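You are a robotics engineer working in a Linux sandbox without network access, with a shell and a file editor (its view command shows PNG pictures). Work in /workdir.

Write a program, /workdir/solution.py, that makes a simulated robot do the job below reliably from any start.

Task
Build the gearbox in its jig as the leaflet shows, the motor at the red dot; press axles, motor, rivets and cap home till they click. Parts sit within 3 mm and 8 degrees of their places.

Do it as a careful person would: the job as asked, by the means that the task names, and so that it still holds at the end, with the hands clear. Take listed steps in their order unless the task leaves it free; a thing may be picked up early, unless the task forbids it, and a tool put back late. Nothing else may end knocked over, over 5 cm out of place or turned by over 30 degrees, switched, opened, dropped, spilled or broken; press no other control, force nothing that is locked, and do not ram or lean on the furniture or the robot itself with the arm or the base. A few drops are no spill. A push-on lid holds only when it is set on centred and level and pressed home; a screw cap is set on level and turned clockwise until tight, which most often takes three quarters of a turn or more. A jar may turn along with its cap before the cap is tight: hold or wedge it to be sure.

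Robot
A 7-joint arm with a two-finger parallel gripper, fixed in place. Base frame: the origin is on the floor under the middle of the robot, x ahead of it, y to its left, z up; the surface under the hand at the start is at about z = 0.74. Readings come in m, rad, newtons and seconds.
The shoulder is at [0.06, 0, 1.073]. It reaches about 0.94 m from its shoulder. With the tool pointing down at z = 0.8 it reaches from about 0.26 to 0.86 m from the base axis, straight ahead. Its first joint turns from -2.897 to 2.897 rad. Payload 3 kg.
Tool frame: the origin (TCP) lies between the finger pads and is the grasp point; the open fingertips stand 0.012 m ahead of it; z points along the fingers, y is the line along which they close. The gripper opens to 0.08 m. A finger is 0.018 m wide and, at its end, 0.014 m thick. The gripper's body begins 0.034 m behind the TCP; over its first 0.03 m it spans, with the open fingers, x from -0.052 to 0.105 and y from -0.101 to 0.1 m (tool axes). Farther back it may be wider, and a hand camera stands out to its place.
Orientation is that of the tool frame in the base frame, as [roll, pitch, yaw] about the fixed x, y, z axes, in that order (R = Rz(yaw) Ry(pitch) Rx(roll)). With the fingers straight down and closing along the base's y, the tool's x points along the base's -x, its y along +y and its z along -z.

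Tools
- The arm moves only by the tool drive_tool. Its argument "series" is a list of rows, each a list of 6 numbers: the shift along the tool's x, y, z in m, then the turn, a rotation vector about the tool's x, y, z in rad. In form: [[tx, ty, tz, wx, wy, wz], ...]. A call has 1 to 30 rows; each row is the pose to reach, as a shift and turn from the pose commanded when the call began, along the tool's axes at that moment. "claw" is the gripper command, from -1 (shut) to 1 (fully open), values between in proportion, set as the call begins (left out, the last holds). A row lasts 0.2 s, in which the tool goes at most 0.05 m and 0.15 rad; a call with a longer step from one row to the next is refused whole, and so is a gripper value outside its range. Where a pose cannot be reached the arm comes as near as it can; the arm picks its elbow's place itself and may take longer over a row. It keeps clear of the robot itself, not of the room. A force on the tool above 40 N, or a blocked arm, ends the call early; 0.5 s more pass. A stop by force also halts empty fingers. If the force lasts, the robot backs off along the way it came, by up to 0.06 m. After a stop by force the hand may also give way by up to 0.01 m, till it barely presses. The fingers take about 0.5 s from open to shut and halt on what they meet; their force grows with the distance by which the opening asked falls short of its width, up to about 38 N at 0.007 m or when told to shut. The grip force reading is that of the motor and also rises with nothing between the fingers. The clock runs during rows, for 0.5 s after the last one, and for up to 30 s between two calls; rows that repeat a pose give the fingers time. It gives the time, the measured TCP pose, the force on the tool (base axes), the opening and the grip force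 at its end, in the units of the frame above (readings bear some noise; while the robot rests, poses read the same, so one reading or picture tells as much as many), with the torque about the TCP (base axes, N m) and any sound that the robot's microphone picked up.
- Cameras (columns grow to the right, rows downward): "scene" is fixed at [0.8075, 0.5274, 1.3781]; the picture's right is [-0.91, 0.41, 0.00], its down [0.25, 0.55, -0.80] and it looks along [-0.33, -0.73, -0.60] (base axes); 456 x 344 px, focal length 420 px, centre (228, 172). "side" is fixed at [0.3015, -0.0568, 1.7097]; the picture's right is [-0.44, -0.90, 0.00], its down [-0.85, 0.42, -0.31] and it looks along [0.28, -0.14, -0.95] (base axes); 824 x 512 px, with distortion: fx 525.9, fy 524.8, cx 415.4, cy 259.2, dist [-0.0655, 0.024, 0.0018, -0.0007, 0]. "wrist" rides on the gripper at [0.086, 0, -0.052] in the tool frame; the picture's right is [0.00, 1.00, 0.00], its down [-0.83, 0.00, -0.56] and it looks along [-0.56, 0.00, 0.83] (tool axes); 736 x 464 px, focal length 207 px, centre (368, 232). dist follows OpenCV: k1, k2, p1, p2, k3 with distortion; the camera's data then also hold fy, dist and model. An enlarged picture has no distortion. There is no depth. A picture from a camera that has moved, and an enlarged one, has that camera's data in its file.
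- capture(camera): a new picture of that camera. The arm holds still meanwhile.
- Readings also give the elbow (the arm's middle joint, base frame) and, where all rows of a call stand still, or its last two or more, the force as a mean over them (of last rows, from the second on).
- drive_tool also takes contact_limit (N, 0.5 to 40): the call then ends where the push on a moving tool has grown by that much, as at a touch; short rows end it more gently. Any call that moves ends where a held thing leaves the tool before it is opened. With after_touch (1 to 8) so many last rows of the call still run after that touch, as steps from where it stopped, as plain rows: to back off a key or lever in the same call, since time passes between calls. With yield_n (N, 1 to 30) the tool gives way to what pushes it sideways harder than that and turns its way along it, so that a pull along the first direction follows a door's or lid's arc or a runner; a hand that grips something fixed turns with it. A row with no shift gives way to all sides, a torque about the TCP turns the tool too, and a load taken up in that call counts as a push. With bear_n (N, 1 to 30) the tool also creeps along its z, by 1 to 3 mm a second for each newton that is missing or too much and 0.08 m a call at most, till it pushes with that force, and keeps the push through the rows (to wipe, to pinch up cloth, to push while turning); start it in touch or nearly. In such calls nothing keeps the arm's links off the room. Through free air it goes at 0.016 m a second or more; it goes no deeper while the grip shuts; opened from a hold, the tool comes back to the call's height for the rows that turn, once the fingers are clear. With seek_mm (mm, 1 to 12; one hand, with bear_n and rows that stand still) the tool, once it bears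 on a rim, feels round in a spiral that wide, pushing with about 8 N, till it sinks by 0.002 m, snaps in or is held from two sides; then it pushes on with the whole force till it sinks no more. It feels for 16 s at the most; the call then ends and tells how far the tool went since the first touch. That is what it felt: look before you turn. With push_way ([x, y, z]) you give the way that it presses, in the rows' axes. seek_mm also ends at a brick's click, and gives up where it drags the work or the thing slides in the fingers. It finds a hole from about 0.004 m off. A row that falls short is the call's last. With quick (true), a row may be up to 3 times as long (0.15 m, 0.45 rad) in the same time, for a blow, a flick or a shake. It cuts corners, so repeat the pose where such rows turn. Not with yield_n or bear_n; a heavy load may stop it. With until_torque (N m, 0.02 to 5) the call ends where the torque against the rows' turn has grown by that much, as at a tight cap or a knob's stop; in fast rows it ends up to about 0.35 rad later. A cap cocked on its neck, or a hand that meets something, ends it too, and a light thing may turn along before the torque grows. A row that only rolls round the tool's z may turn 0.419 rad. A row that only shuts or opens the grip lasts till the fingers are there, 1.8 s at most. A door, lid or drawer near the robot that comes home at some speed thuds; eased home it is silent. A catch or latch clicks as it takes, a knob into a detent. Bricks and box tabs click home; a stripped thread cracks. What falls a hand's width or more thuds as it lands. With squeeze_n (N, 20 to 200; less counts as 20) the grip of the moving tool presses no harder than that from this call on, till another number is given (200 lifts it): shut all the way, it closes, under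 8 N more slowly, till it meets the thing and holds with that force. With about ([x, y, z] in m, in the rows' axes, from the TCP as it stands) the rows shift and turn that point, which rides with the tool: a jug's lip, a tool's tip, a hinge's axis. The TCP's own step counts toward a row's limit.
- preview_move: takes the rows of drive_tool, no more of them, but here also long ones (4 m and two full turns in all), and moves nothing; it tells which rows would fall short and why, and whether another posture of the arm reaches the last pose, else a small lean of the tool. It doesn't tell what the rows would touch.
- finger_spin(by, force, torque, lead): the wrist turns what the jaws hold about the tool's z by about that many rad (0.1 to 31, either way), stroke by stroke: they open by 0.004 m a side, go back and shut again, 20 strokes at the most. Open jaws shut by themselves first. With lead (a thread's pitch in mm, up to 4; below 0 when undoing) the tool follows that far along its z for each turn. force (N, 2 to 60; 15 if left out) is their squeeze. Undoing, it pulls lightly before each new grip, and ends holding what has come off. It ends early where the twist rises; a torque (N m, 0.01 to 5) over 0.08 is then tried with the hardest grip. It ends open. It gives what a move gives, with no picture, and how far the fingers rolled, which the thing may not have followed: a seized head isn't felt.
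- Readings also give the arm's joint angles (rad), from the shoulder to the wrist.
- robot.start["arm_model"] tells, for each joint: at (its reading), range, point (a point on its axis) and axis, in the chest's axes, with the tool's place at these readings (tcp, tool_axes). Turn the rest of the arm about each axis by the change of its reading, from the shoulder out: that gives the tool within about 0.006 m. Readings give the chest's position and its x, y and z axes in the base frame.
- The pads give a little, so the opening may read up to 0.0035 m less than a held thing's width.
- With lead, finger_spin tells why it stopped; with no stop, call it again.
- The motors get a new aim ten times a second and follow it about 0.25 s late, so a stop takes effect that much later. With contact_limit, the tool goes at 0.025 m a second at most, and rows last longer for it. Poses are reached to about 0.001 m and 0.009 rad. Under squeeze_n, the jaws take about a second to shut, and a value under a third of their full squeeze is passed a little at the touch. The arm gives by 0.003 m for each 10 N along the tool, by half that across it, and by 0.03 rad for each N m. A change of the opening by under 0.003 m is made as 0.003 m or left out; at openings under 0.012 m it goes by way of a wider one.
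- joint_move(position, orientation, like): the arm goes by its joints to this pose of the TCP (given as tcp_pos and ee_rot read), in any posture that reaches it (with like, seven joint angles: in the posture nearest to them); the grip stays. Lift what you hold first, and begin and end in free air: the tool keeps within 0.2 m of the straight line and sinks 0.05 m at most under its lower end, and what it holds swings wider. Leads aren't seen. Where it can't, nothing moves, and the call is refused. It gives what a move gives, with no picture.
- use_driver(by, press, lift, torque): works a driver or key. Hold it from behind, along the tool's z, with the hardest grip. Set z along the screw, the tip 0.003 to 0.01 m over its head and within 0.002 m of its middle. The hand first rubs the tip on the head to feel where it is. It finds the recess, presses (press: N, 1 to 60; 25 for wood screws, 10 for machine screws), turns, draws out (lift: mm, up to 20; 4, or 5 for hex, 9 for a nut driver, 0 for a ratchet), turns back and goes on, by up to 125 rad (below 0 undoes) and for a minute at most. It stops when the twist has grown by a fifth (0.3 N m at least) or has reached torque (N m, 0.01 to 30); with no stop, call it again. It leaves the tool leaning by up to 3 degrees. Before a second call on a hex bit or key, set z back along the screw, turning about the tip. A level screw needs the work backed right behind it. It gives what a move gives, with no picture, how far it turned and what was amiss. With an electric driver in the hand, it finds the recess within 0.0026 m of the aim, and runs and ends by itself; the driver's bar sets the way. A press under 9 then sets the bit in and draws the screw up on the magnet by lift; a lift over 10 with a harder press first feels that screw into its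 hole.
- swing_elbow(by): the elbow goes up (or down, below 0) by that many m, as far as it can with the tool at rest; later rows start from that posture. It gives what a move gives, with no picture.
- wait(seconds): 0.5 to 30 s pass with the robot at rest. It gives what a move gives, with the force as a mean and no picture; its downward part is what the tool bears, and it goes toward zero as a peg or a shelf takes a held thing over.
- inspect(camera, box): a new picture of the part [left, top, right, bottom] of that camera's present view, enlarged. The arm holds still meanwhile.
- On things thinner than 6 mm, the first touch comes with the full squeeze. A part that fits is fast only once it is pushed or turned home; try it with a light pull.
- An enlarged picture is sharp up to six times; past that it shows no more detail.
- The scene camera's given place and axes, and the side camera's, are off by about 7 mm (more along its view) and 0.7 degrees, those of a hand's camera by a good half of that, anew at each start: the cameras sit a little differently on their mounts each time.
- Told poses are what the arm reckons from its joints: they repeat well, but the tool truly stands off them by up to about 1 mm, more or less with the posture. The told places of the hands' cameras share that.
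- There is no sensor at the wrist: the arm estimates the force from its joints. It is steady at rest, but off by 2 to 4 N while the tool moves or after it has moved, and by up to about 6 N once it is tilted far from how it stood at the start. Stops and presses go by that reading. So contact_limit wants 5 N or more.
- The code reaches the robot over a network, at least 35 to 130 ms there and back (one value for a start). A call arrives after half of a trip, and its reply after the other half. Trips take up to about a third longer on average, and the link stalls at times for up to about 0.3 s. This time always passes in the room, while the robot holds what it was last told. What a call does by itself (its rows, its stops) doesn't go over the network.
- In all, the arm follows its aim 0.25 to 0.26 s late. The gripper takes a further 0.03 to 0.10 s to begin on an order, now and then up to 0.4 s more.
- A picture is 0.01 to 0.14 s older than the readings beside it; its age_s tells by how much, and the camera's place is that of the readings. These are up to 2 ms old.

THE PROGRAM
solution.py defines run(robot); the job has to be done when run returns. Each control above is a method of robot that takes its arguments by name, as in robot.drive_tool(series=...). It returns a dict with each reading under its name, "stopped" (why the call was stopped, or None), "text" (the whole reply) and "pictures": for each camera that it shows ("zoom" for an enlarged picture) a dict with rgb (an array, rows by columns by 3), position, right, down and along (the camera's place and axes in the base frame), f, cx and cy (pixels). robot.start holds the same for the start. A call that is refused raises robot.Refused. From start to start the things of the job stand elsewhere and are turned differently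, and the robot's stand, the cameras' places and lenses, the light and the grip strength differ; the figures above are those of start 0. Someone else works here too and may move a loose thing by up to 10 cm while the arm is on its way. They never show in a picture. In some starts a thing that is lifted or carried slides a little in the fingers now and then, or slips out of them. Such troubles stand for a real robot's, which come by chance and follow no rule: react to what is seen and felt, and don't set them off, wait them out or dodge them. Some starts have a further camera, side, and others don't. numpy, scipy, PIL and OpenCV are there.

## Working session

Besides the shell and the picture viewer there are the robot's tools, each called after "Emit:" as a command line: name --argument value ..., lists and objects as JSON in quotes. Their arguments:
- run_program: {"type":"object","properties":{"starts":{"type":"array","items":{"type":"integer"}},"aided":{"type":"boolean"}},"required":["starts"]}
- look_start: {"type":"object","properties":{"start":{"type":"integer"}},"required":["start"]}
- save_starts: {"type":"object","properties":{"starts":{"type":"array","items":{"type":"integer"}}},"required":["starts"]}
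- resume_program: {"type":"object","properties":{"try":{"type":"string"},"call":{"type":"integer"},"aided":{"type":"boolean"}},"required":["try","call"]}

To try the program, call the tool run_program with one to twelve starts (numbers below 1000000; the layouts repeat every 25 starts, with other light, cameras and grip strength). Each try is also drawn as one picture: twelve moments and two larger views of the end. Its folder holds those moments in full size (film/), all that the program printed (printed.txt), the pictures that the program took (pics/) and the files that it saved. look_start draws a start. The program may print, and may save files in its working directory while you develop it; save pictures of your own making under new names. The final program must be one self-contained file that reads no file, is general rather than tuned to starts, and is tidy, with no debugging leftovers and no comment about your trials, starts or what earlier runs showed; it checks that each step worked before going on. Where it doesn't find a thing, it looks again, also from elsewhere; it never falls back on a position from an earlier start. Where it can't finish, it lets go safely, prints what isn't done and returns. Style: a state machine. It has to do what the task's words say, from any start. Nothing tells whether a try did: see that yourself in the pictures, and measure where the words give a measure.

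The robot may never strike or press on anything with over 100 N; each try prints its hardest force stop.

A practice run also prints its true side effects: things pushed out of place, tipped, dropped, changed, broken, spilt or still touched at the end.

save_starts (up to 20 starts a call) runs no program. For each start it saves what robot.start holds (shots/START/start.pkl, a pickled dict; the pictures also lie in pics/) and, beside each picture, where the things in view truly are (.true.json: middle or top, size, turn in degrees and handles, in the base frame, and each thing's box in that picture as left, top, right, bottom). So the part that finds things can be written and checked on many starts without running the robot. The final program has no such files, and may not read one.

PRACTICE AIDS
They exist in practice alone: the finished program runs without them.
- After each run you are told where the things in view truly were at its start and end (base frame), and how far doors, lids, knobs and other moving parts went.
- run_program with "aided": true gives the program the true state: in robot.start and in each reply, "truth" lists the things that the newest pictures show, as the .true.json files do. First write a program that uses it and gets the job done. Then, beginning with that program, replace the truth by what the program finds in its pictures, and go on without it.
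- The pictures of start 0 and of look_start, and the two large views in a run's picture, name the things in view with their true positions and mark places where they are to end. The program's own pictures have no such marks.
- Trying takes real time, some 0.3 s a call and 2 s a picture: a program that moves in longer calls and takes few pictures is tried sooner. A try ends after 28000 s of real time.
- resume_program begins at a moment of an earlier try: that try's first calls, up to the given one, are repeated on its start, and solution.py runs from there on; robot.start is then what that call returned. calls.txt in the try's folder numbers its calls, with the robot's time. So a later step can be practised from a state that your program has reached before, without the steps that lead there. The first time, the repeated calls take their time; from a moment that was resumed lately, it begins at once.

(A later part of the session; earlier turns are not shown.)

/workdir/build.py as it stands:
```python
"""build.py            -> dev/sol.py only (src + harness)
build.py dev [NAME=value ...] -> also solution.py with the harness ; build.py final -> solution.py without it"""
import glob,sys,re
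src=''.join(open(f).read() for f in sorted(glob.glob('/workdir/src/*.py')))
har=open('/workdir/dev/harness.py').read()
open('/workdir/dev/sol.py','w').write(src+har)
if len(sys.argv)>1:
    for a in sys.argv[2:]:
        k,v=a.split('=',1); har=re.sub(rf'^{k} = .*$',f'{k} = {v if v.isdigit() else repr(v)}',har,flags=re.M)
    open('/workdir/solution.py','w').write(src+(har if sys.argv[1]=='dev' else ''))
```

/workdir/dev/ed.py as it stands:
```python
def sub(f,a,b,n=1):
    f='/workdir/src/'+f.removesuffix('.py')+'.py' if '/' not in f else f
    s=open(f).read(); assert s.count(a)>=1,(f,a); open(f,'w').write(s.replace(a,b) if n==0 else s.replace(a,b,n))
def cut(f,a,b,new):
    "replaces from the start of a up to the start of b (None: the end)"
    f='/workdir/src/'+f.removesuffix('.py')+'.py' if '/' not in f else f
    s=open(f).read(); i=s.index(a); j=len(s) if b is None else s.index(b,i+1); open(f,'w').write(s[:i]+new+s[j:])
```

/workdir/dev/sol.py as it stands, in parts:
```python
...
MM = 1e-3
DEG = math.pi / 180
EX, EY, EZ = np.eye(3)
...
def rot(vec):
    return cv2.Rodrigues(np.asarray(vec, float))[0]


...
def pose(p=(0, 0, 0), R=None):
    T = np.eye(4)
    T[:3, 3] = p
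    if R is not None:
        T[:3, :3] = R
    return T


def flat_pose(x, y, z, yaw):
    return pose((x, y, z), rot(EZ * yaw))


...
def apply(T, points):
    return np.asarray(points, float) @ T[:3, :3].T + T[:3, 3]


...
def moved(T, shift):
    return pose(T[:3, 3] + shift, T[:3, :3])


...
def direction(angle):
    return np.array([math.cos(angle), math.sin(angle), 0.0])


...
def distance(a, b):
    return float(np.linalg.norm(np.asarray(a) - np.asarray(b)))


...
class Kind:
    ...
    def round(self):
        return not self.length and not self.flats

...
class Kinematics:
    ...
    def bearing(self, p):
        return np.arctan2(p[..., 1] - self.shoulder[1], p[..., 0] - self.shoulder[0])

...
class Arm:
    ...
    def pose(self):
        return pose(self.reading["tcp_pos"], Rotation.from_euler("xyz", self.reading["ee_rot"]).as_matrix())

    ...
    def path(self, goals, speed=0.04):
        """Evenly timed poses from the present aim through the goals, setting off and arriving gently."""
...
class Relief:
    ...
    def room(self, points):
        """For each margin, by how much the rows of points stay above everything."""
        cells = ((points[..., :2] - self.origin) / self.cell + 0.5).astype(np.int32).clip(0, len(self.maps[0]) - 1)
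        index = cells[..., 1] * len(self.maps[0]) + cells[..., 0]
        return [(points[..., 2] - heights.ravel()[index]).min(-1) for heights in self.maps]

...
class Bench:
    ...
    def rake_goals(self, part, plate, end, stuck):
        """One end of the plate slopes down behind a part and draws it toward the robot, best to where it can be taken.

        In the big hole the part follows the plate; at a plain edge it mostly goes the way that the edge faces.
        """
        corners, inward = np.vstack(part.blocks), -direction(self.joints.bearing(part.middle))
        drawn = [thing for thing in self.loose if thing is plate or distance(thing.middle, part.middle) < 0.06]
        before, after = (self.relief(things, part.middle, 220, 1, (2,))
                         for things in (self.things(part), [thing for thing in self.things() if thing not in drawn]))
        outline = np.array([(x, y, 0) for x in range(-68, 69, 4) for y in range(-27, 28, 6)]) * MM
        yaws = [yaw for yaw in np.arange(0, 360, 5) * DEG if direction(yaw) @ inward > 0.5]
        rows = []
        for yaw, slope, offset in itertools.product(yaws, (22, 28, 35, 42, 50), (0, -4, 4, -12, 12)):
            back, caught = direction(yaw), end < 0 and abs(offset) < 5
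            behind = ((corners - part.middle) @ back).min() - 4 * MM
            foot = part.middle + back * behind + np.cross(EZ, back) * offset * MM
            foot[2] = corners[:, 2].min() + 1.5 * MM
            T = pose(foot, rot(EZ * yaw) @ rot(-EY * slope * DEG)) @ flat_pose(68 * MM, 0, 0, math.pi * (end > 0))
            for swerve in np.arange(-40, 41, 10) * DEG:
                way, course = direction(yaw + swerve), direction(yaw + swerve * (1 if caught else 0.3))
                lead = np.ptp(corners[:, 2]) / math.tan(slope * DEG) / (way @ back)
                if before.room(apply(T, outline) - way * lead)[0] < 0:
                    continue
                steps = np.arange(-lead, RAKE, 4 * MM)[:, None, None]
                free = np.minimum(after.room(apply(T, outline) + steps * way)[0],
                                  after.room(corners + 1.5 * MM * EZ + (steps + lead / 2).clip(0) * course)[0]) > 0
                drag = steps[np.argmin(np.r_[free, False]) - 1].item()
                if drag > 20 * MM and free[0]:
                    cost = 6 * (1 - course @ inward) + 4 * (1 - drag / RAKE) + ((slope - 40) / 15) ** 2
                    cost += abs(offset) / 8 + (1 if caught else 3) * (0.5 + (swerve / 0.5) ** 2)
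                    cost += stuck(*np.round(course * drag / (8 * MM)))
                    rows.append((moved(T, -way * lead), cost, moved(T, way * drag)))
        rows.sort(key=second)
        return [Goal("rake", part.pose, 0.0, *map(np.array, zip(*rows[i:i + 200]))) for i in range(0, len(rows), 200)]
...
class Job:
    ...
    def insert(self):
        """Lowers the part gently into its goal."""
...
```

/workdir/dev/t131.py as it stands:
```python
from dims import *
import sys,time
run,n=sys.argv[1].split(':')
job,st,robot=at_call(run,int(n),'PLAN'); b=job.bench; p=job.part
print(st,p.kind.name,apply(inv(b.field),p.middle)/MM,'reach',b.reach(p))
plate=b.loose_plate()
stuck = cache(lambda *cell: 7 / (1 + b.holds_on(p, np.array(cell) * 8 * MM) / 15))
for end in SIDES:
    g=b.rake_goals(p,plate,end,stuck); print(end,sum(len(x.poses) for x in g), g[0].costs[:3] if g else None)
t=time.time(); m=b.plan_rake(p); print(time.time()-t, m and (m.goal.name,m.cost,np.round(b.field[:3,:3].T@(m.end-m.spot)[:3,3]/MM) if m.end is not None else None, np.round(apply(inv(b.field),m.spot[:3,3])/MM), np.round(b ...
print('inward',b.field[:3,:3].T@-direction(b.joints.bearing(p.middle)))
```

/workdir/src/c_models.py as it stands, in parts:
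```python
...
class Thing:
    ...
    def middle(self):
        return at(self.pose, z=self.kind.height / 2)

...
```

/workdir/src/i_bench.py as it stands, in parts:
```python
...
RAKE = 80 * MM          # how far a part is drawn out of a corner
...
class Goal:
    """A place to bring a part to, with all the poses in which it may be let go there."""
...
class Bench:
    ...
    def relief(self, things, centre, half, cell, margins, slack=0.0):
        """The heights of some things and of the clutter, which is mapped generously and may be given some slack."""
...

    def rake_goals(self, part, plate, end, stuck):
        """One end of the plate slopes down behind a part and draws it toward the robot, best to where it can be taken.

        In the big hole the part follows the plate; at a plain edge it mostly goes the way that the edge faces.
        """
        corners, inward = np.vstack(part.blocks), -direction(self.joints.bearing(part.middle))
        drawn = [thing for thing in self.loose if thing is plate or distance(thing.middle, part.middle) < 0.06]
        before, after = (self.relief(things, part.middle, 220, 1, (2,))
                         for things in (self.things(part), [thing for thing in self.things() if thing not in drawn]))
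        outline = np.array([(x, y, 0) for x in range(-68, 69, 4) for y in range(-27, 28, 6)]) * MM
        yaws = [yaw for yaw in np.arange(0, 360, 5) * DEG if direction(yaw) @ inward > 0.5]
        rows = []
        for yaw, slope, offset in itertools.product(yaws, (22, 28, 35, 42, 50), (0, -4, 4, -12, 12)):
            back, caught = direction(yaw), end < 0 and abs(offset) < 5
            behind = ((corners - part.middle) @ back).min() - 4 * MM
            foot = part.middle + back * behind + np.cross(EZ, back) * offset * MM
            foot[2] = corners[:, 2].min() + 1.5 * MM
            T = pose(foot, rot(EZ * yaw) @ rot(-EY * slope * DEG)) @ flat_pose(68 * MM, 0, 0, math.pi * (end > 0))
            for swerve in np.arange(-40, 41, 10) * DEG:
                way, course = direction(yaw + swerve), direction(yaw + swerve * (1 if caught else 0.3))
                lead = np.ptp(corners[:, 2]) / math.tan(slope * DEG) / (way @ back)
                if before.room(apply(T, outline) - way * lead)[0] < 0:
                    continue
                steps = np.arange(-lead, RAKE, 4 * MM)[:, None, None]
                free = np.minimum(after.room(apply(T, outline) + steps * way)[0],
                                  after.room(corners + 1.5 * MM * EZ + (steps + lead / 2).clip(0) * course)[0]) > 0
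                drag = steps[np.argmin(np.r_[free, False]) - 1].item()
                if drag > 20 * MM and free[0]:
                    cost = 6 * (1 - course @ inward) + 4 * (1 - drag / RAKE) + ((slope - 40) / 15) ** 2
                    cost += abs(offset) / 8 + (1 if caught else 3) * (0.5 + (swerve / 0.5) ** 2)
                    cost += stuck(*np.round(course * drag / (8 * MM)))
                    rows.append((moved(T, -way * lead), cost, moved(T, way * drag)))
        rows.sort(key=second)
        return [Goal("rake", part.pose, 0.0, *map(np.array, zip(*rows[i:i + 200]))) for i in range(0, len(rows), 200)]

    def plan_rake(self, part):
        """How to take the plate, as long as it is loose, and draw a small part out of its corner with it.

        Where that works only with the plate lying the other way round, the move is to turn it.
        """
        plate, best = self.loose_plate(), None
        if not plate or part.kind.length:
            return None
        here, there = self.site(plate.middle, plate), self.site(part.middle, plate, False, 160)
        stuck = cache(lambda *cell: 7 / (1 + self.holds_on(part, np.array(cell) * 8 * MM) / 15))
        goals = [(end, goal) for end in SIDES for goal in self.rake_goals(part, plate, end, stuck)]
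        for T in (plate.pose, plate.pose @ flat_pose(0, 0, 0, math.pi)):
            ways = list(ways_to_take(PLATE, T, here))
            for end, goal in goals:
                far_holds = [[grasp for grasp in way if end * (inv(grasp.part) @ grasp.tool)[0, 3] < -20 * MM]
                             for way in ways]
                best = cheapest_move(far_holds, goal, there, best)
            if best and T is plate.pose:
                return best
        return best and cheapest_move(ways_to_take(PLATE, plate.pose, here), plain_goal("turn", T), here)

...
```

```bash
cd /workdir; python - <<'E'
import sys; sys.path.insert(0,'/workdir/dev')
from ed import *
sub('i_bench','''        yaws = [yaw for yaw in np.arange(0, 360, 5) * DEG if direction(yaw) @ inward > 0.5]
        rows = []
        for yaw, slope, offset in itertools.product(yaws, (22, 28, 35, 42, 50), (0, -4, 4, -12, 12)):
''','''        yaws = [yaw for yaw in np.arange(0, 360, 5) * DEG if direction(yaw) @ inward > 0.5]
        load, offsets = corners + 1.5 * MM * EZ, (0, -4, 4, -12, 12)
        if after.room(load)[0] < 0:
            load[:, :2], offsets = (load[:, :2] + 2 * part.middle[:2]) / 3, (*offsets, -17, 17, -22, 22)
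        rows = []
        for yaw, slope, offset in itertools.product(yaws, (22, 28, 35, 42, 50), offsets):
''')
sub('i_bench','''after.room(corners + 1.5 * MM * EZ + (steps + lead / 2).clip(0) * course)[0]) > 0''','''after.room(load + (steps + lead / 2).clip(0) * course)[0]) > 0''')
sub('i_bench','''        In the big hole the part follows the plate; at a plain edge it mostly goes the way that the edge faces.
''','''        In the big hole the part follows the plate; at a plain edge it mostly goes the way that the edge faces.
        A part that touches something already may slide along that.
''')
E
python build.py; cd dev; python t131.py 057_start717:422; grep -n "BOARD" ../src/c_models.py | head
```

```text
State.PLAN rivet [163.234  83.307   4.929] reach 0.8307553808719275
-1 95 [6.    6.804 7.27 ]
1 95 [6.    6.804 7.27 ]
12.384084224700928 None
inward [-0.446 -0.895  0.   ]
172:BOARD, JIG, REST = Kind("board", board_shape()), Kind("jig", jig_shape()), Kind("plate rest", rest_shape())
```

```bash
cd /workdir; python dev/an.py 057_start713 | cut -c1-500; tail -25 runs/057_start713/trace.txt | cut -c1-220; tail -22 runs/057_start713/calls.txt | cut -c1-200
```

```text
== 057_start713 
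49 case: L49(.73 t0) seat0.1,0/0 
69 axle: L69(.71 t0) seat0.0,0/0 P16 * L92(.70 t0) seat0.0,0/0 P16 * L118(.72 t0) seat0.0,0/0 P14 * L144(.72 t0) seat0.0,0/0 A156(h.92 d1.1 r0 g.75) x P18 * 
181 white gear: L181(.81 t0) seat0.6,0/0 L201(.80 t0) seat0.6,0/0 L221(.80 t0) seat0.6,0/0 
241 output gear: L241(.79 t0) seat0.0,0/0 
261 motor: L261(.74 t74) seat3.7,50/24 C(0.0 1.3 0.2) home1.5,0/0 P17 * 
295 red sleeve: L295(.93 t0) seat0.1,4/4 
316 yellow sleeve: L316(.90 t0) seat0.0,0/0 
336 blue sleeve: L336(.93 t0) seat0.2,0/0 
356 rivet: L356(.78 t90) rake14.6,38/2 L380(.17 t90)>SEARCH SEARCH385 L403(.79 t91) aside11.5,12/12 
419 plate: L419(.86 t0) seat0.3,4/4 
439 rivet: L439(.80 t91) lying9.3,0/1 L454(.78 t89) holder8.5,34/55 L472(.77 t0) seat0.3,0/0 P16 * L496(.80 t89) seat8.3,48/41 C(0.1 1.4 0.3) home0.7,0/0 P17 * L534(.82 t90) seat5.3,50/40 C(0.0 1.2 0.2) home0.7,0/0 P18 * L569(.83 t90) lying12.8,30/30 L586(.82 t90) lying13.5,0/0 L601(.80 t90) seat5.4,50/40 C(0.0 1.6 0.1) home0.7,0/0 P19 * 
637 roller: L637(.86 t0) seat0.4,12/12 
660 cap: L660(.86 t0) seat2.0,25/25 *
    #653 ['contact_limit=7'] row 13: the force on the tool  p=[618.5 107.1 812.9] F=[0. 0. 3.] 
[656] RELEASE->CHECK roller b=[-232.43  -99.7    51.51] t0 seat[ 0.5  -0.3   0.16] q3=-0.92 cpu=0.0 t=1190
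[658] CHECK->CHOOSE roller b=[-232.81 -100.04   51.81] t0 seat[0. 0. 0.] q3=-0.92 cpu=0.8 t=1190
    register met=0.74 d=[-2.32 -2.47 -1.56] r=-0.07
    fit roller met=0.87 d=[ 0.   -0.4  -0.03] r=[0.3  0.12 0.  ]
[660] CHOOSE->LOCATE cap b=[223.6  -35.51   5.47] t0 q3=-0.92 cpu=0.0 t=1190
[660] LOCATE->PLAN cap b=[221.15 -30.73   7.75] t0 q3=-1.03 cpu=0.8 t=1197
    identify cap score=0.86 d=[4.79 2.43 2.28] tilt=0
[664] PLAN->PICK cap b=[221.15 -30.73   7.75] t0 goal=seat cost=2.0 w=14.0 rough=False tilt 25->25 lift=0.0 mid=[ 4.06  0.   10.22] q3=-1.03 cpu=0.5 t=1197
[664] PICK->CARRY cap b=[221.15 -30.73   7.75] t0 gap=13.0 q3=-1.12 cpu=0.8 t=1208
    fit cap met=0.96 d=[-0.08  0.26 -0.3 ] r=[ 0.07  0.03 -0.  ]
[671] CARRY->ALIGN cap b=[221.15 -30.73   7.75] t0 q3=0.04 cpu=0.4 t=1225
    #674 joint_move None q=[-0.01  0.15 -0.05  2.19  0.01  0.81  0.  ]
[675] ALIGN->INSERT cap b=[-233.02 -100.57   78.75] t0 seat[ 0.57 16.44  0.19] q3=0.01 cpu=0.9 t=1228
    register met=0.68 d=[-2.78  0.9   0.63] r=-0.36
    hand 0.96 0.56 0.96 0.96 d=[ 0.02 -0.17  0.19] r=[ 0.25  0.02 -0.12] met=0.96
[678] INSERT->RELEASE cap b=[-233.02 -100.57   78.75] t0 seat[ 0.57 16.44  0.19] q3=-0.04 cpu=0.0 t=1230
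[679] RELEASE->CHECK cap b=[-232.86 -100.18   64.2 ] t0 seat[0.15 1.89 0.37] q3=0.12 cpu=0.0 t=1233
    #680 ['claw=-0.5499999999999999']  snap p=[621.3 103.5 813.9] F=[-0. -1.  1.] 
[681] CHECK->CHOOSE cap b=[-232.81 -100.04   62.31] t0 seat[0. 0. 0.] q3=0.12 cpu=0.9 t=1233
    register met=0.70 d=[-2.75  1.02  0.71] r=-0.28
    fit cap met=0.93 d=[-0.04  0.16  1.98] r=[-0.46  0.22 -0.  ]
    fit cap met=0.93 d=[-0.05  0.15 -0.5 ] r=[-0.46  0.2  -0.  ]
[683] CHOOSE->FINISH cap b=[-232.81 -100.04   62.31] t0 seat[0. 0. 0.] q3=0.12 cpu=0.0 t=1233
[683] FINISH->DONE cap b=[-232.81 -100.04   62.31] t0 seat[0. 0. 0.] q3=0.94 cpu=0.5 t=1237
663 1197.0 s drive_tool
664 1197.0 s inspect
665 1201.2 s drive_tool
666 1201.2 s inspect
667 1202.7 s drive_tool
668 1204.8 s drive_tool
669 1205.8 s drive_tool
670 1206.6 s drive_tool
671 1208.4 s drive_tool
672 1210.6 s drive_tool
673 1213.5 s drive_tool
674 1218.0 s joint_move
675 1224.9 s drive_tool
676 1225.0 s inspect
677 1225.1 s inspect
678 1227.7 s drive_tool
679 1229.9 s drive_tool
680 1231.5 s drive_tool
681 1233.2 s drive_tool
682 1233.3 s inspect
683 1233.4 s inspect
684 1237.3 s drive_tool
```

```bash
cd /workdir; for r in runs/05[57]_start* runs/054_start* runs/053_start*; do [ -f $r/trace.txt ] && python - $r <<'E'
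import sys,re
L=open(sys.argv[1]+'/trace.txt').read().split('\n')
idx=[i for i,l in enumerate(L) if re.match(r'\[\d+\] CHECK->CHOOSE cap',l)]
if idx:
    i=idx[-1]; f=[l.strip() for l in L[i+1:i+6] if 'fit cap' in l]
    pre=[l for l in L[i-8:i] if 'snap' in l or 'PRESS->' in l or 'RELEASE->' in l]
    print(sys.argv[1][5:],f[0][8:45],'|',' ; '.join(re.sub(r'\s+',' ',re.sub(r"b=\[.*?\]|q3.*|p=\[.*?\]",'',p))[:75] for p in pre))
E
done; cat src/e_arm.py | sed -n '/^class Arm/,$p'
```

```text
055_start700 met=0.88 d=[ 0.02 -0.15  0.53] r=[0.1 | [595] PRESS->RELEASE cap t0 seat[ 1.32 15.51 0.03]  ;  #596 [] snap F=[-3. -1. 12.]  ; [597] RELEASE->CHECK cap t0 seat[0.21 0.55 0.26] 
055_start701 met=0.90 d=[-0.11  0.11  0.41] r=[-0. | [842] PRESS->RELEASE cap t0 seat[ 0.77 16.41 0.1 ]  ;  #843 [] snap F=[-1. -1. 9.]  ; [844] RELEASE->CHECK cap t0 seat[0.7 0.71 0.19] 
055_start702 met=0.88 d=[0.08 0.07 0.45] r=[ 0.09  | [616] PRESS->RELEASE cap t0 seat[0.05 1.65 0.1 ]  ;  #617 [] snap F=[-0. 0. 10.]  ; [618] RELEASE->CHECK cap t0 seat[0.45 0.43 0.25] 
055_start703 met=0.91 d=[-0.09  0.09  0.42] r=[ 0. | [618] PRESS->RELEASE cap t0 seat[ 0.23 15.89 0.16]  ;  #619 [] snap F=[-0. -2. 9.]  ; [620] RELEASE->CHECK cap t0 seat[0.94 0.41 0.25] 
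055_start704 met=0.86 d=[-0.06  0.06  0.38] r=[-0. | [752] PRESS->RELEASE cap t0 seat[ 0.06 15.76 0.11]  ;  #753 [] snap F=[2. 0. 6.]  ; [754] RELEASE->CHECK cap t0 seat[0.24 0.13 0.17] 
055_start705 met=0.92 d=[ 0.3  -0.16  0.43] r=[0.0 | [754] PRESS->RELEASE cap t0 seat[ 0.66 16.31 0.14]  ;  #755 [] snap F=[-2. -0. 8.]  ; [756] RELEASE->CHECK cap t0 seat[0.24 0.21 0.05] 
055_start707 met=0.86 d=[0.01 0.1  0.65] r=[0.02 0 | [785] PRESS->RELEASE cap t0 seat[ 0.51 15.97 0.03]  ;  #786 [] snap F=[-3. -1. 9.]  ; [787] RELEASE->CHECK cap t0 seat[0.44 0.46 0.13] 
055_start708 met=0.89 d=[0.02 0.13 0.57] r=[0.01 0 | [701] PRESS->RELEASE cap t0 seat[ 0.47 15.15 0.09]  ;  #702 [] snap F=[-0. 0. 12.]  ; [703] RELEASE->CHECK cap t0 seat[0.42 0.25 0.15] 
055_start709 met=0.88 d=[-0.07  0.26  0.26] r=[0.0 | [641] PRESS->RELEASE cap t0 seat[ 0.25 16.33 0.36]  ;  #642 [] snap F=[ 2. -1. 10.]  ; [643] RELEASE->CHECK cap t0 seat[0.31 0.28 0.21] 
055_start710 met=0.89 d=[-0.05  0.05  0.08] r=[-0. | [790] PRESS->RELEASE cap t0 seat[ 0.11 15.66 0.33]  ;  #791 [] snap F=[-1. -1. 8.]  ; [792] RELEASE->CHECK cap t0 seat[ 0.48 -0.02 0.09] 
055_start711 met=0.86 d=[-0.03  0.13  0.69] r=[-0. | [675] PRESS->RELEASE cap t0 seat[ 0.95 15.9 0.12]  ;  #676 [] snap F=[-2. -0. 10.]  ; [677] RELEASE->CHECK cap t0 seat[0.35 0.13 0.16] 
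057_start712 met=0.89 d=[-0.04  0.16  0.44] r=[0.0 | [687] PRESS->RELEASE cap t0 seat[ 0.18 16.17 0.09]  ;  #689 [] snap F=[-1. 1. 14.]  ; [690] RELEASE->CHECK cap t0 seat[ 0.12 -0.15 0.12] 
057_start713 met=0.93 d=[-0.04  0.16  1.98] r=[-0. | [679] RELEASE->CHECK cap t0 seat[0.15 1.89 0.37]  ;  #680 ['claw=-0.5499999999999999'] snap F=[-0. -1. 1.] 
057_start714 met=0.90 d=[ 0.02 -0.22  0.48] r=[0.0 | [648] PRESS->RELEASE cap t0 seat[ 0.54 15.97 0.35]  ;  #649 [] snap F=[ 1. 3. 10.]  ; [650] RELEASE->CHECK cap t0 seat[0.21 0.72 0.27] 
057_start715 met=0.85 d=[-0.14  0.09  0.51] r=[-0. | [934] PRESS->RELEASE cap t0 seat[ 0.46 15.55 0.15]  ;  #935 [] snap F=[ 0. -0. 10.]  ; [936] RELEASE->CHECK cap t0 seat[0.64 0. 0.05] 
057_start716 met=0.75 d=[-0.    1.02  0.39] r=[-0. | [667] PRESS->RELEASE cap t0 seat[ 0.19 16.84 0.39]  ;  #668 [] snap F=[-1. -2. 10.]  ; [669] RELEASE->CHECK cap t0 seat[0.27 0.57 0.12] 
057_start718 met=0.90 d=[ 0.22 -0.11  0.35] r=[-0. | [644] PRESS->RELEASE cap t0 seat[ 0.47 15.3 0.09]  ;  #645 [] snap F=[1. 1. 8.]  ; [646] RELEASE->CHECK cap t0 seat[0.17 0.39 0.33] 
057_start719 met=0.86 d=[-0.01  0.09  0.61] r=[ 0. | [771] PRESS->RELEASE cap t0 seat[ 0.41 16.08 0.31]  ;  #772 [] snap F=[-2. 0. 10.]  ; [773] RELEASE->CHECK cap t0 seat[0.32 0.74 0.14] 
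057_start720 met=0.88 d=[-0.18 -0.    0.47] r=[-0. | [780] PRESS->RELEASE cap t0 seat[ 0.84 16.31 0.44]  ;  #781 [] snap F=[ 0. -0. 8.]  ; [782] RELEASE->CHECK cap t0 seat[0.26 0.59 0.09] 
057_start721 met=0.89 d=[-0.03  0.13  0.38] r=[-0. | [587] PRESS->RELEASE cap t0 seat[ 0.6 15.67 0.19]  ;  #588 [] snap F=[ 0. -0. 8.]  ; [589] RELEASE->CHECK cap t0 seat[0.16 0.35 0.14] 
057_start722 met=0.89 d=[-0.08  0.11  0.54] r=[-0. | [619] PRESS->RELEASE cap t0 seat[ 0.53 15.41 0.38]  ;  #620 [] snap F=[-1. -0. 9.]  ; [621] RELEASE->CHECK cap t0 seat[0.4 0.36 0.06] 
057_start723 met=0.89 d=[ 0.04 -0.08  0.7 ] r=[0.1 | [760] PRESS->RELEASE cap t0 seat[ 0.17 16.46 0.33]  ;  #761 [] snap F=[ 1. -1. 9.]  ; [762] RELEASE->CHECK cap t0 seat[0.58 0.29 0.04] 
class Arm:
    """Moves the tool through poses in the base frame and keeps track of the pose that it aims at."""

    def __init__(self, robot):
        self.robot = robot
        self.joints = Kinematics(robot.start)
        self.reading = robot.start
        self.aim = self.pose
        self.doubt = 1.0        # the aim's variance as a share of one reading's
        self.asked = self.gap   # the opening that was last asked for
        self.clicked = False    # whether a part has snapped in since this was last cleared
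        self.popped = False     # whether a part has come out of its snap since then
        self.blocked = False    # whether the last call ended with a link of the arm against something

    @property
    def pose(self):
        return pose(self.reading["tcp_pos"], Rotation.from_euler("xyz", self.reading["ee_rot"]).as_matrix())

    @property
    def gap(self):
        return self.reading["finger_gap"]

    def drive(self, poses, gap=None, loaded=False, **options):
        """One call through the poses; tells why it was stopped, if it was."""
        steps = [inv(self.aim) @ T for T in poses]
        if gap is not None:
            self.asked = gap
            options["claw"] = float(np.clip(gap / 0.04 - 1, -1, 1))
        self.reading = self.robot.drive_tool(series=[[*S[:3, 3], *rotvec(S)] for S in steps], **options)
        for sound in re.findall("snap|click|pop", str(self.reading.get("heard"))):
            self.popped |= sound == "pop" and not self.clicked
            self.clicked = sound != "pop"
        stopped, now = self.reading["stopped"], self.pose
        self.blocked = "blocked" in str(stopped)
        pressed = loaded or "contact_limit" in options
        self.doubt += (distance(self.aim[:3, 3], poses[-1][:3, 3]) / 0.22) ** 2
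        if not stopped and not loaded and self.off(poses[-1]) > (2.5 if pressed else 1):
            stopped = "fell short"
        if stopped:
            self.aim, self.doubt = now, 2.0
        elif pressed:
            self.aim = poses[-1]
        else:
            share = self.doubt / (self.doubt + 1)
            error = np.r_[now[:3, 3] - poses[-1][:3, 3], rotvec(now @ inv(poses[-1]))]
            self.aim, self.doubt = nudged(poses[-1], share * error), share + 0.03
        return stopped

    def off(self, T):
        """How far the tool stands from a pose, as a share of what is usual at most."""
        now = self.pose
        return max(distance(now[:3, 3], T[:3, 3]) / (3 * MM), np.linalg.norm(rotvec(now @ inv(T))) / (1.5 * DEG))

    def follow(self, poses, **options):
        poses = [T for a, b in zip([self.aim, *poses], poses) for T in line_between(a, b, 0.045)]
        while poses:
            turned = np.cumsum([np.linalg.norm(rotvec(inv(a) @ b)) for a, b in zip([self.aim] + poses, poses)])
            count = min(30, int((turned < 2.8).sum()))
            stopped = self.drive(poses[:count], **options)
            if stopped:
                return stopped
            poses = line_between(self.aim, poses[count], 0.045) + poses[count + 1:] if poses[count:] else []
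        return None

    def path(self, goals, speed=0.04):
        """Evenly timed poses from the present aim through the goals, setting off and arriving gently."""
        stations = [self.aim, *goals]
        q = self.joints.solve(stations)[0]
        q[0] = self.reading["joint angles"]
        knots = []
        for T, angles in zip(stations, q):
            yaw, lean = yaw_and_lean(T)
            unwound = angles[0] + angles[2] - angles[6]
            offset = T[:3, 3] - self.joints.shoulder
            knots.append([math.hypot(*offset[:2]), self.joints.bearing(T[:3, 3]), offset[2],
                          unwound + wrap(yaw - unwound), *lean[:2]])
        knots = np.array(knots)
        change = np.diff(knots, axis=0)
        shift = np.hypot(np.hypot(change[:, 0], change[:, 2]), change[:, 1] * np.maximum(knots[1:, 0], knots[:-1, 0]))
        turn = np.abs(change[:, 3]) + np.linalg.norm(change[:, 4:], axis=1)
        rows = np.maximum(np.maximum(shift / speed, turn / 0.135), 1e-3)
        times = np.r_[0, np.cumsum(rows)]
        count = math.ceil(times[-1])
        even = np.linspace(0, times[-1], count + 1)
        eased = np.convolve(np.r_[0, even, times[-1], times[-1]], [0.25, 0.5, 0.25], "valid")
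        poses = []
        for t in eased:
            reach, bearing, height, yaw, *lean = (np.interp(t, times, column) for column in knots.T)
            place = self.joints.shoulder + reach * direction(bearing) + height * EZ
            poses.append(pose(place, tool_axes(yaw, (*lean, 0))))
        return poses

    def move(self, *goals, speed=0.04, rest=0, **options):
        poses = self.path(goals, speed)
        return self.follow(poses + poses[-1:] * rest, **options)

    def creep(self, goal, limit=8.0, step=1.0 * MM):
        """Goes straight to a pose in short rows; stops at a touch."""
        return self.follow(line_between(self.aim, goal, step), contact_limit=limit)

    @property
    def contorted(self):
        """Whether the elbow has swung far out or the wrist has flipped over."""
        q = self.reading["joint angles"]
        return abs(q[2]) > 1.1 or q[5] < 0.05 and abs(q[4]) > 1.1

    @property
    def wrist_bend(self):
        """The turn of the tool that would straighten a wrist which is bent backward."""
        q = np.array([self.reading["joint angles"]])
        return self.joints.forward(q)[3][0, 5] * max(-q[0, 5], 0.0)

    def unwind(self, T):
        """Goes to a pose by the joints, into the usual posture. Tells whether it could."""
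        try:
            self.reading = self.robot.joint_move(position=T[:3, 3].tolist(), like=self.joints.solve([T])[0][0].tolist(),
                                                 orientation=Rotation.from_matrix(T[:3, :3]).as_euler("xyz").tolist())
        except self.robot.Refused:
            return False
        self.aim, self.doubt = self.pose, 2.0
        return not self.reading["stopped"]

    def press(self, force, travel):
        """Presses down till it clicks, has gone so far or bears with the force; then takes the load off.

        Under a load the tool gives way upward and outward, so the aim goes down and inward.
        """
        start, top, unloaded = self.aim, self.pose[2, 3], self.reading["force"][2]
        inward = -direction(self.joints.bearing(start[:3, 3]))
        depth = sunk = 0.0
        for _ in range(9):
            missing = force - (self.reading["force"][2] - unloaded)
            if missing < 1.5 or self.clicked or sunk > travel:
                break
            depths = depth + min(0.35 * missing, 4.0) * MM * np.array([0.3, 0.65, 1, 1])
            if self.drive([moved(start, 0.25 * (d - sunk) * inward - d * EZ) for d in depths], loaded=True):
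                return top - self.pose[2, 3]
            depth, sunk = depths[-1], top - self.pose[2, 3]
        self.drive([moved(start, -sunk * EZ)] * 2, loaded=True)
        return sunk

    def grip(self, gap):
        return self.drive([self.aim], gap=gap, loaded=True)
```

```bash
cd /workdir; for r in runs/*_start17 runs/*_start317 runs/*_start617 runs/*_start42; do [ -f $r/trace.txt ] && echo == $r && grep -E "goal=rake|RELEASE->LOCATE rivet|LOCATE->PLAN rivet b=\[ ?1[0-9][0-9]|goal=(aside|turn)|SHOVE" $r/trace.txt | cut -c1-170 | head -12; done; sed -n '/def board_shape/,/^def rest/p' src/c_models.py; grep -n "MOTOR_X =\|MOTOR_X," src/*.py | head -3; sed -n '/def plate_shape/,/^def /p' src/c_models.py; grep -n "RIVET =" -A3 src/c_models.py; sed -n '/def rivet_shape/,/^def /p' src/c_models.py
```

```text
== runs/042_start317
[497] RELEASE->LOCATE rivet b=[ 54.01 -57.75  17.12] t0 q3=0.45 cpu=0.0 t=856
[538] RELEASE->LOCATE rivet b=[-129.43 -201.49    5.76] t90 q3=0.37 cpu=0.0 t=922
[685] LOCATE->PLAN rivet b=[180.1  130.07   5.11] t90 q3=-0.08 cpu=0.7 t=1170
[707] LOCATE->PLAN rivet b=[180.22 129.97   5.5 ] t90 q3=-0.02 cpu=0.6 t=1236
== runs/043_start317
[385] LOCATE->PLAN rivet b=[180.36 130.24   4.96] t90 q3=-0.22 cpu=1.2 t=671
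[404] LOCATE->PLAN rivet b=[180.33 129.86   5.22] t90 q3=-0.22 cpu=0.6 t=739
[408] PLAN->PICK plate b=[  58.11 -149.97   10.98] t1 goal=rake cost=17.5 w=54.0 rough=False tilt 42->7 lift=35.6 mid=[32.05 -0.   41.55] q3=-0.22 cpu=47.3 t=739
[426] RELEASE->LOCATE rivet b=[164.05 103.06   5.22] t90 q3=-0.39 cpu=0.0 t=816
[428] LOCATE->PLAN rivet b=[170.65  88.18   4.97] t90 q3=-0.16 cpu=0.7 t=824
[432] LOCATE->PLAN rivet b=[169.92  87.22   5.48] t90 q3=-0.01 cpu=0.7 t=859
[472] RELEASE->LOCATE rivet b=[ 54.01 -58.25  16.72] t0 q3=0.75 cpu=0.0 t=956
[604] LOCATE->PLAN rivet b=[170.65  87.67   4.9 ] t90 q3=-0.05 cpu=0.6 t=1180
[608] LOCATE->PLAN rivet b=[169.96  87.37   5.62] t91 q3=0.01 cpu=1.3 t=1210
[612] LOCATE->PLAN rivet b=[170.58  87.89   4.92] t90 q3=-0.07 cpu=0.8 t=1240
[616] LOCATE->PLAN rivet b=[170.26  87.63   5.32] t90 q3=0.02 cpu=0.8 t=1274
[638] LOCATE->PLAN rivet b=[171.03  88.16   4.98] t91 q3=-0.12 cpu=0.8 t=1342
== runs/045_start317
[432] PLAN->PICK plate b=[  58.51 -149.55   11.53] t1 goal=turn cost=0.2 w=54.0 rough=False tilt 1->1 lift=0.0 mid=[ 1.   -0.    6.26] q3=-0.16 cpu=11.3 t=0
[442] RELEASE->LOCATE rivet b=[170.65  88.18   4.97] t90 q3=-0.29 cpu=0.0 t=866
[444] LOCATE->PLAN rivet b=[170.37  87.59   5.23] t90 q3=-0.16 cpu=0.8 t=873
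[448] PLAN->PICK plate b=[  58.2  -149.55   12.18] t0 goal=rake cost=14.0 w=54.0 rough=False tilt 38->3 lift=35.5 mid=[40.87 -0.   43.68] q3=-0.16 cpu=8.0 t=873
[466] RELEASE->LOCATE rivet b=[175.3   11.54   5.23] t90 q3=-0.46 cpu=0.0 t=931
[468] LOCATE->PLAN rivet b=[175.91  10.17   4.92] t90 q3=-0.31 cpu=0.7 t=941
[523] RELEASE->LOCATE rivet b=[ 17.96 -58.17  17.16] t0 q3=0.76 cpu=0.0 t=1040
[646] RELEASE->LOCATE rivet b=[-447.54 -266.26    5.65] t90 q3=0.81 cpu=0.0 t=1249
== runs/046_start317
def board_shape():
    shape = Shape(2.0, "beige").box((-155, 155), (-85, 85), (0, 6))
    for place in AXLE_CUPS:
        shape.cone(5.5, 6, 17, *place).ring(2.36, 17, *place)
    for place in RIVET_CUPS:
        shape.cone(4.4, 6, 18, *place).ring(2.4, 18, *place)
    for place in GEAR_PEGS:
        shape.cone(5.8, 6, 14, *place)
    return shape.paint("beige", "dark").cone(9.4, 6, 17, *MOTOR_RING).ring(6.4, 17, *MOTOR_RING)


def jig_shape():
    shape = Shape(2.0, "pale").box((-87.5, 87.5), (-45.5, 45.5), (0, 8))
    shape.paint("red").cone(4, 7, 8, RED_DOT[0], rims=TOP_ONLY, outline=False).paint("dark", "pale")
    for x, y in itertools.product(SIDES, SIDES):
        for chamfer, zs, rims in ((0, (8, 12), BOTTOM_ONLY), (2, (12, 14), TOP_ONLY)):
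            shape.box((54.4 * x, 75.4 * x), ((27.4 + chamfer) * y, 34.4 * y), zs, rims=rims)
            shape.box(((68.4 + chamfer) * x, 75.4 * x), (13.4 * y, 34.4 * y), zs, rims=rims)
    return shape


def case_shape():
    shape = Shape(1.5, "dark").box((-68, 68), (-27, 27), (0, 4))
    shape.box((65.2, 68), (-16, 16), (4, 14), rims=TOP_ONLY)
    shape.box((-64.7, -61), (-10.3, 10.3), (4, 25), rims=TOP_ONLY, uprights=())
    for side in SIDES:
        shape.box((-55, 55), (24.2 * side, 27 * side), (4, 14), rims=TOP_ONLY)
        shape.box((-61, -48), (10.3 * side, 13 * side), (4, 25), rims=TOP_ONLY)
    for place in POSTS:
        shape.cone(5.5, 4, 34, *place).ring(3.1, 34, *place)
    for x, top in zip(AXLE_X, BOSS_TOPS):
        shape.cone(4.1, 4, top, x).ring(2.45, top, x)
    return shape


def plate_shape():
    shape = Shape(1.5, "sky").box((-68, 68), (-27, 27), (0, 3)).ring(11.63, 3, -52).ring(4.76, 3, AXLE_X[3])
    for place in POSTS:
        shape.ring(2.36, 3, *place)
    for x in AXLE_X[:3]:
        shape.ring(2.03, 3, x)
    return shape


def rest_shape():
src/c_models.py:8:MOTOR_X = -53
src/i_bench.py:20:    Step(MOTOR, (MOTOR_X, 0, 8.75), 9, (0, 2, 4, 5.5), clicks=True),
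src/i_bench.py:376:                place = at(part.pose, MOTOR_X, z=1.2) + to_rim * (0.3, 0.3, 1 if to_rim[2] < 0 else 0.3)
def plate_shape():
    shape = Shape(1.5, "sky").box((-68, 68), (-27, 27), (0, 3)).ring(11.63, 3, -52).ring(4.76, 3, AXLE_X[3])
    for place in POSTS:
        shape.ring(2.36, 3, *place)
    for x in AXLE_X[:3]:
        shape.ring(2.03, 3, x)
    return shape


def rest_shape():
189:RIVET = Kind("rivet", rivet_shape(), 16, 9.5, (9, 16))
190-ROLLER = Kind("roller", Shape(0.8, "dark").cone(10.9, 0, 12).ring(4.6, 0).ring(4.6, 12), 12, 21, (0, 12), flips=True)
191-CAP = Kind("cap", Shape(0.6, "green").cone(7, 0, 8).cone(7, 8, 9, r1=6, rims=TOP_ONLY).ring(2.7, 0), 9, 14, (0, 8.5))
192-
def rivet_shape():
    shape = Shape(0.5, "dark").cone(1.05, 0, 0.8, r1=1.85, rims=BOTTOM_ONLY).cone(1.85, 0.8, 9, rims=NO_RIMS)
    return shape.cone(4.95, 9, 15).cone(4.95, 15, 16, r1=3.95, rims=TOP_ONLY)


@dataclass(eq=False)
class Kind:
    """A sort of thing. Its z points up in the gearbox, from its underside."""
    name: str
    shape: Shape
    height: float = 0.0
    width: float = 0.0      # between the pads
    band: tuple = ()        # the stretch of z that the pads may hold
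    length: float = 0.0     # of the flat sides that the pads hold; 0 for a small part
    shelf: float = 0.0      # the top of a wheel that the fingers must stay above
    flips: bool = False     # alike at both ends
    flats: bool = False     # a small part that is not round
    glint: tuple = ()       # the pale streak on a mirror-like part that lies: its x upward, half its width, its ends
    toothed: tuple = ()     # a gear's shape with its teeth, as seen from above and from below
    pitch: float = 0.0      # the turn in degrees after which the teeth repeat

    @property
    def round(self):
        return not self.length and not self.flats

    @property
    def tipping(self):
        """The tilt from which it still falls back onto its underside."""
        return math.atan2(self.shape.corners[:, 0].max() / MM, self.height / (5 if self.shelf else 2))

    def seen_from(self, eye):
        return self.toothed[int(eye[2] < 0)] if self.toothed else self.shape

    @cached_property
    def radius(self):
        """Of the ball about its middle that holds it, in m."""
        return float(np.linalg.norm(self.shape.corners - EZ * self.height / 2 * MM, axis=1).max())


@dataclass(eq=False)
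class Thing:
    kind: Kind
    pose: np.ndarray
    score: float = 1.0      # how sure it is that it is there

    @property
    def middle(self):
        return at(self.pose, z=self.kind.height / 2)

    @property
    def solid(self):
        return self.kind.shape, self.pose

    @property
    def blocks(self):
        return [apply(self.pose, block) for block in self.kind.shape.blocks]

    def hides(self, points, eye):
        return self.kind.shape.hides(apply(inv(self.pose), points), apply(inv(self.pose), eye))

    def encloses(self, points):
        points = apply(inv(self.pose), points)
        return self.kind.shape.hides(points, points + 1e-6, grow=0.7 * MM)


def sleeve(colour, height):
```

```bash
cd /workdir; cp -r src src_057; python - <<'E'
import sys; sys.path.insert(0,'/workdir/dev')
from ed import *
s=open('/workdir/src/i_bench.py').read()
a=s.index('    def rake_goals('); b=s.index('    def plan_rake(')
new='''    def rake_goals(self, part, plate, end, stuck):
        """One end of the plate slopes down behind a part and draws it toward the robot, best to where it can be taken.

        In the big hole the part follows the plate; at a plain edge it mostly goes the way that the edge faces.
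        A part that lies against a step slides along that, and the plate's edge may then pass over the step.
        """
        corners, inward = np.vstack(part.blocks), -direction(self.joints.bearing(part.middle))
        drawn = [thing for thing in self.loose if thing is plate or distance(thing.middle, part.middle) < 0.06]
        before, after = (self.relief(things, part.middle, 220, 1, (2, 10))
                         for things in (self.things(part), [thing for thing in self.things() if thing not in drawn]))
        outline = np.array([(x, y, 0) for x in range(-68, 69, 4) for y in range(-27, 28, 6)]) * MM
        yaws = [yaw for yaw in np.arange(0, 360, 5) * DEG if direction(yaw) @ inward > 0.5]
        load, height = corners + 1.5 * MM * EZ, np.ptp(corners[:, 2])
        stances = [(slope * DEG, 1.5 * MM) for slope in (22, 28, 35, 42, 50)]
        against = after.room(load)[0] < 0
        if against:
            load[:, :2] = (load[:, :2] + 2 * part.middle[:2]) / 3
            stances += [(slope * DEG, 0.7 * height) for slope in (42, 50)]
        rows = []
        for yaw, (slope, rise), offset in itertools.product(yaws, stances, (0, -4, 4, -12, 12)):
            back, caught = direction(yaw), end < 0 and abs(offset) < 5 and rise < 2 * MM
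            behind = ((corners - part.middle) @ back).min() - 4 * MM
            foot = part.middle + back * behind + np.cross(EZ, back) * offset * MM
            foot[2] = corners[:, 2].min() + rise
            T = pose(foot, rot(EZ * yaw) @ rot(-EY * slope)) @ flat_pose(68 * MM, 0, 0, math.pi * (end > 0))
            for swerve in np.arange(-40, 41, 10) * DEG:
                way, course = direction(yaw + swerve), direction(yaw + swerve * (1 if caught or against else 0.3))
                lead = (height + 1.5 * MM - rise) / math.tan(slope) / (way @ back)
                if before.room(apply(T, outline) - way * lead)[0] < 0:
                    continue
                steps = np.arange(-lead, RAKE, 4 * MM)[:, None, None]
                tight, wide = after.room(load + (steps + lead / 2).clip(0) * course)
                free = np.logical_and.accumulate(np.minimum(after.room(apply(T, outline) + steps * way)[0], tight) > 0)
                drag = steps[free & ((wide > 0) | against)].max(initial=0.0)
                if drag > 20 * MM:
                    cost = 6 * (1 - course @ inward) + 4 * (1 - drag / RAKE) + ((slope / DEG - 40) / 15) ** 2
                    cost += abs(offset) / 8 + (1 if caught else 3) * (0.5 + (swerve / 0.5) ** 2)
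                    cost += stuck(*np.round(course * drag / (8 * MM)))
                    rows.append((moved(T, -way * lead), cost, moved(T, way * drag)))
        rows.sort(key=second)
        return [Goal("rake", part.pose, 0.0, *map(np.array, zip(*rows[i:i + 200]))) for i in range(0, len(rows), 200)]

'''
open('/workdir/src/i_bench.py','w').write(s[:a]+new+s[b:])
E
python build.py; cd dev; python t131.py 057_start717:422; python t131.py 057_start717:398; cd ..; grep -E "goal=(rake|turn)" runs/05[567]_start7*/trace.txt | cut -c1-150; nproc
```

```text
State.PLAN rivet [163.234  83.307   4.929] reach 0.8307553808719275
-1 594 [3.635 3.714 4.003]
1 594 [3.635 3.714 4.003]
21.60541868209839 ('rake', np.float64(17.567706766765742), array([ -2., -84.,  -0.]), array([142.,  53.,  52.]), array([ 0.38,  0.64, -0.67]))
inward [-0.446 -0.895  0.   ]
State.PLAN rivet [180.173 130.073   5.233] reach 0.8801843190529832
-1 527 [8.968 9.018 9.098]
1 530 [ 9.968 10.016 10.018]
17.276024341583252 ('rake', np.float64(19.040002103523474), array([-19., -39.,   0.]), array([169., 100.,  34.]), array([ 0.52,  0.71, -0.47]))
inward [-0.44  -0.898  0.   ]
runs/055_start701/trace.txt:[456] PLAN->PICK plate b=[ 144.1  -137.11   10.92] t1 goal=rake cost=8.8 w=54.0 rough=False tilt 50->15 lift=40.5 mid=[27.
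runs/055_start704/trace.txt:[322] PLAN->PICK plate b=[ 123.99 -203.71   11.22] t0 goal=rake cost=15.0 w=54.0 rough=False tilt 45->10 lift=40.5 mid=[37
runs/055_start707/trace.txt:[357] PLAN->PICK plate b=[ 101.18 -224.21   11.3 ] t0 goal=rake cost=10.4 w=54.0 rough=False tilt 30->8 lift=27.0 mid=[47.
runs/055_start707/trace.txt:[408] PLAN->PICK plate b=[ 101.5  -224.02   11.78] t0 goal=rake cost=10.7 w=54.0 rough=False tilt 30->8 lift=27.0 mid=[47.
runs/055_start711/trace.txt:[281] PLAN->PICK plate b=[ 100.36 -228.27   11.24] t0 goal=rake cost=8.7 w=54.0 rough=False tilt 45->10 lift=40.5 mid=[ 9.
runs/057_start713/trace.txt:[360] PLAN->PICK plate b=[  94.44 -149.99   13.25] t1 goal=rake cost=14.6 w=54.0 rough=False tilt 38->2 lift=35.5 mid=[11.
runs/057_start716/trace.txt:[361] PLAN->PICK plate b=[ 129.26 -161.3    11.05] t0 goal=rake cost=8.5 w=54.0 rough=False tilt 50->15 lift=40.5 mid=[27.
runs/057_start717/trace.txt:[398] PLAN->PICK plate b=[  58.18 -149.97   11.1 ] t1 goal=rake cost=17.7 w=54.0 rough=False tilt 34->6 lift=28.5 mid=[36.
runs/057_start718/trace.txt:[355] PLAN->PICK plate b=[ 132.7  -179.85   11.1 ] t0 goal=rake cost=8.6 w=54.0 rough=False tilt 38->10 lift=33.4 mid=[34.
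runs/057_start719/trace.txt:[379] PLAN->PICK plate b=[  63.81 -277.61   11.52] t0 goal=rake cost=12.5 w=54.0 rough=False tilt 42->7 lift=35.5 mid=[32.
runs/057_start719/trace.txt:[420] PLAN->PICK plate b=[  63.82 -277.32   11.86] t0 goal=rake cost=11.0 w=54.0 rough=False tilt 45->3 lift=47.0 mid=[30.
runs/057_start723/trace.txt:[404] PLAN->PICK plate b=[  42.05 -190.46   10.78] t0 goal=rake cost=12.2 w=54.0 rough=False tilt 34->1 lift=40.5 mid=[36.
2
```

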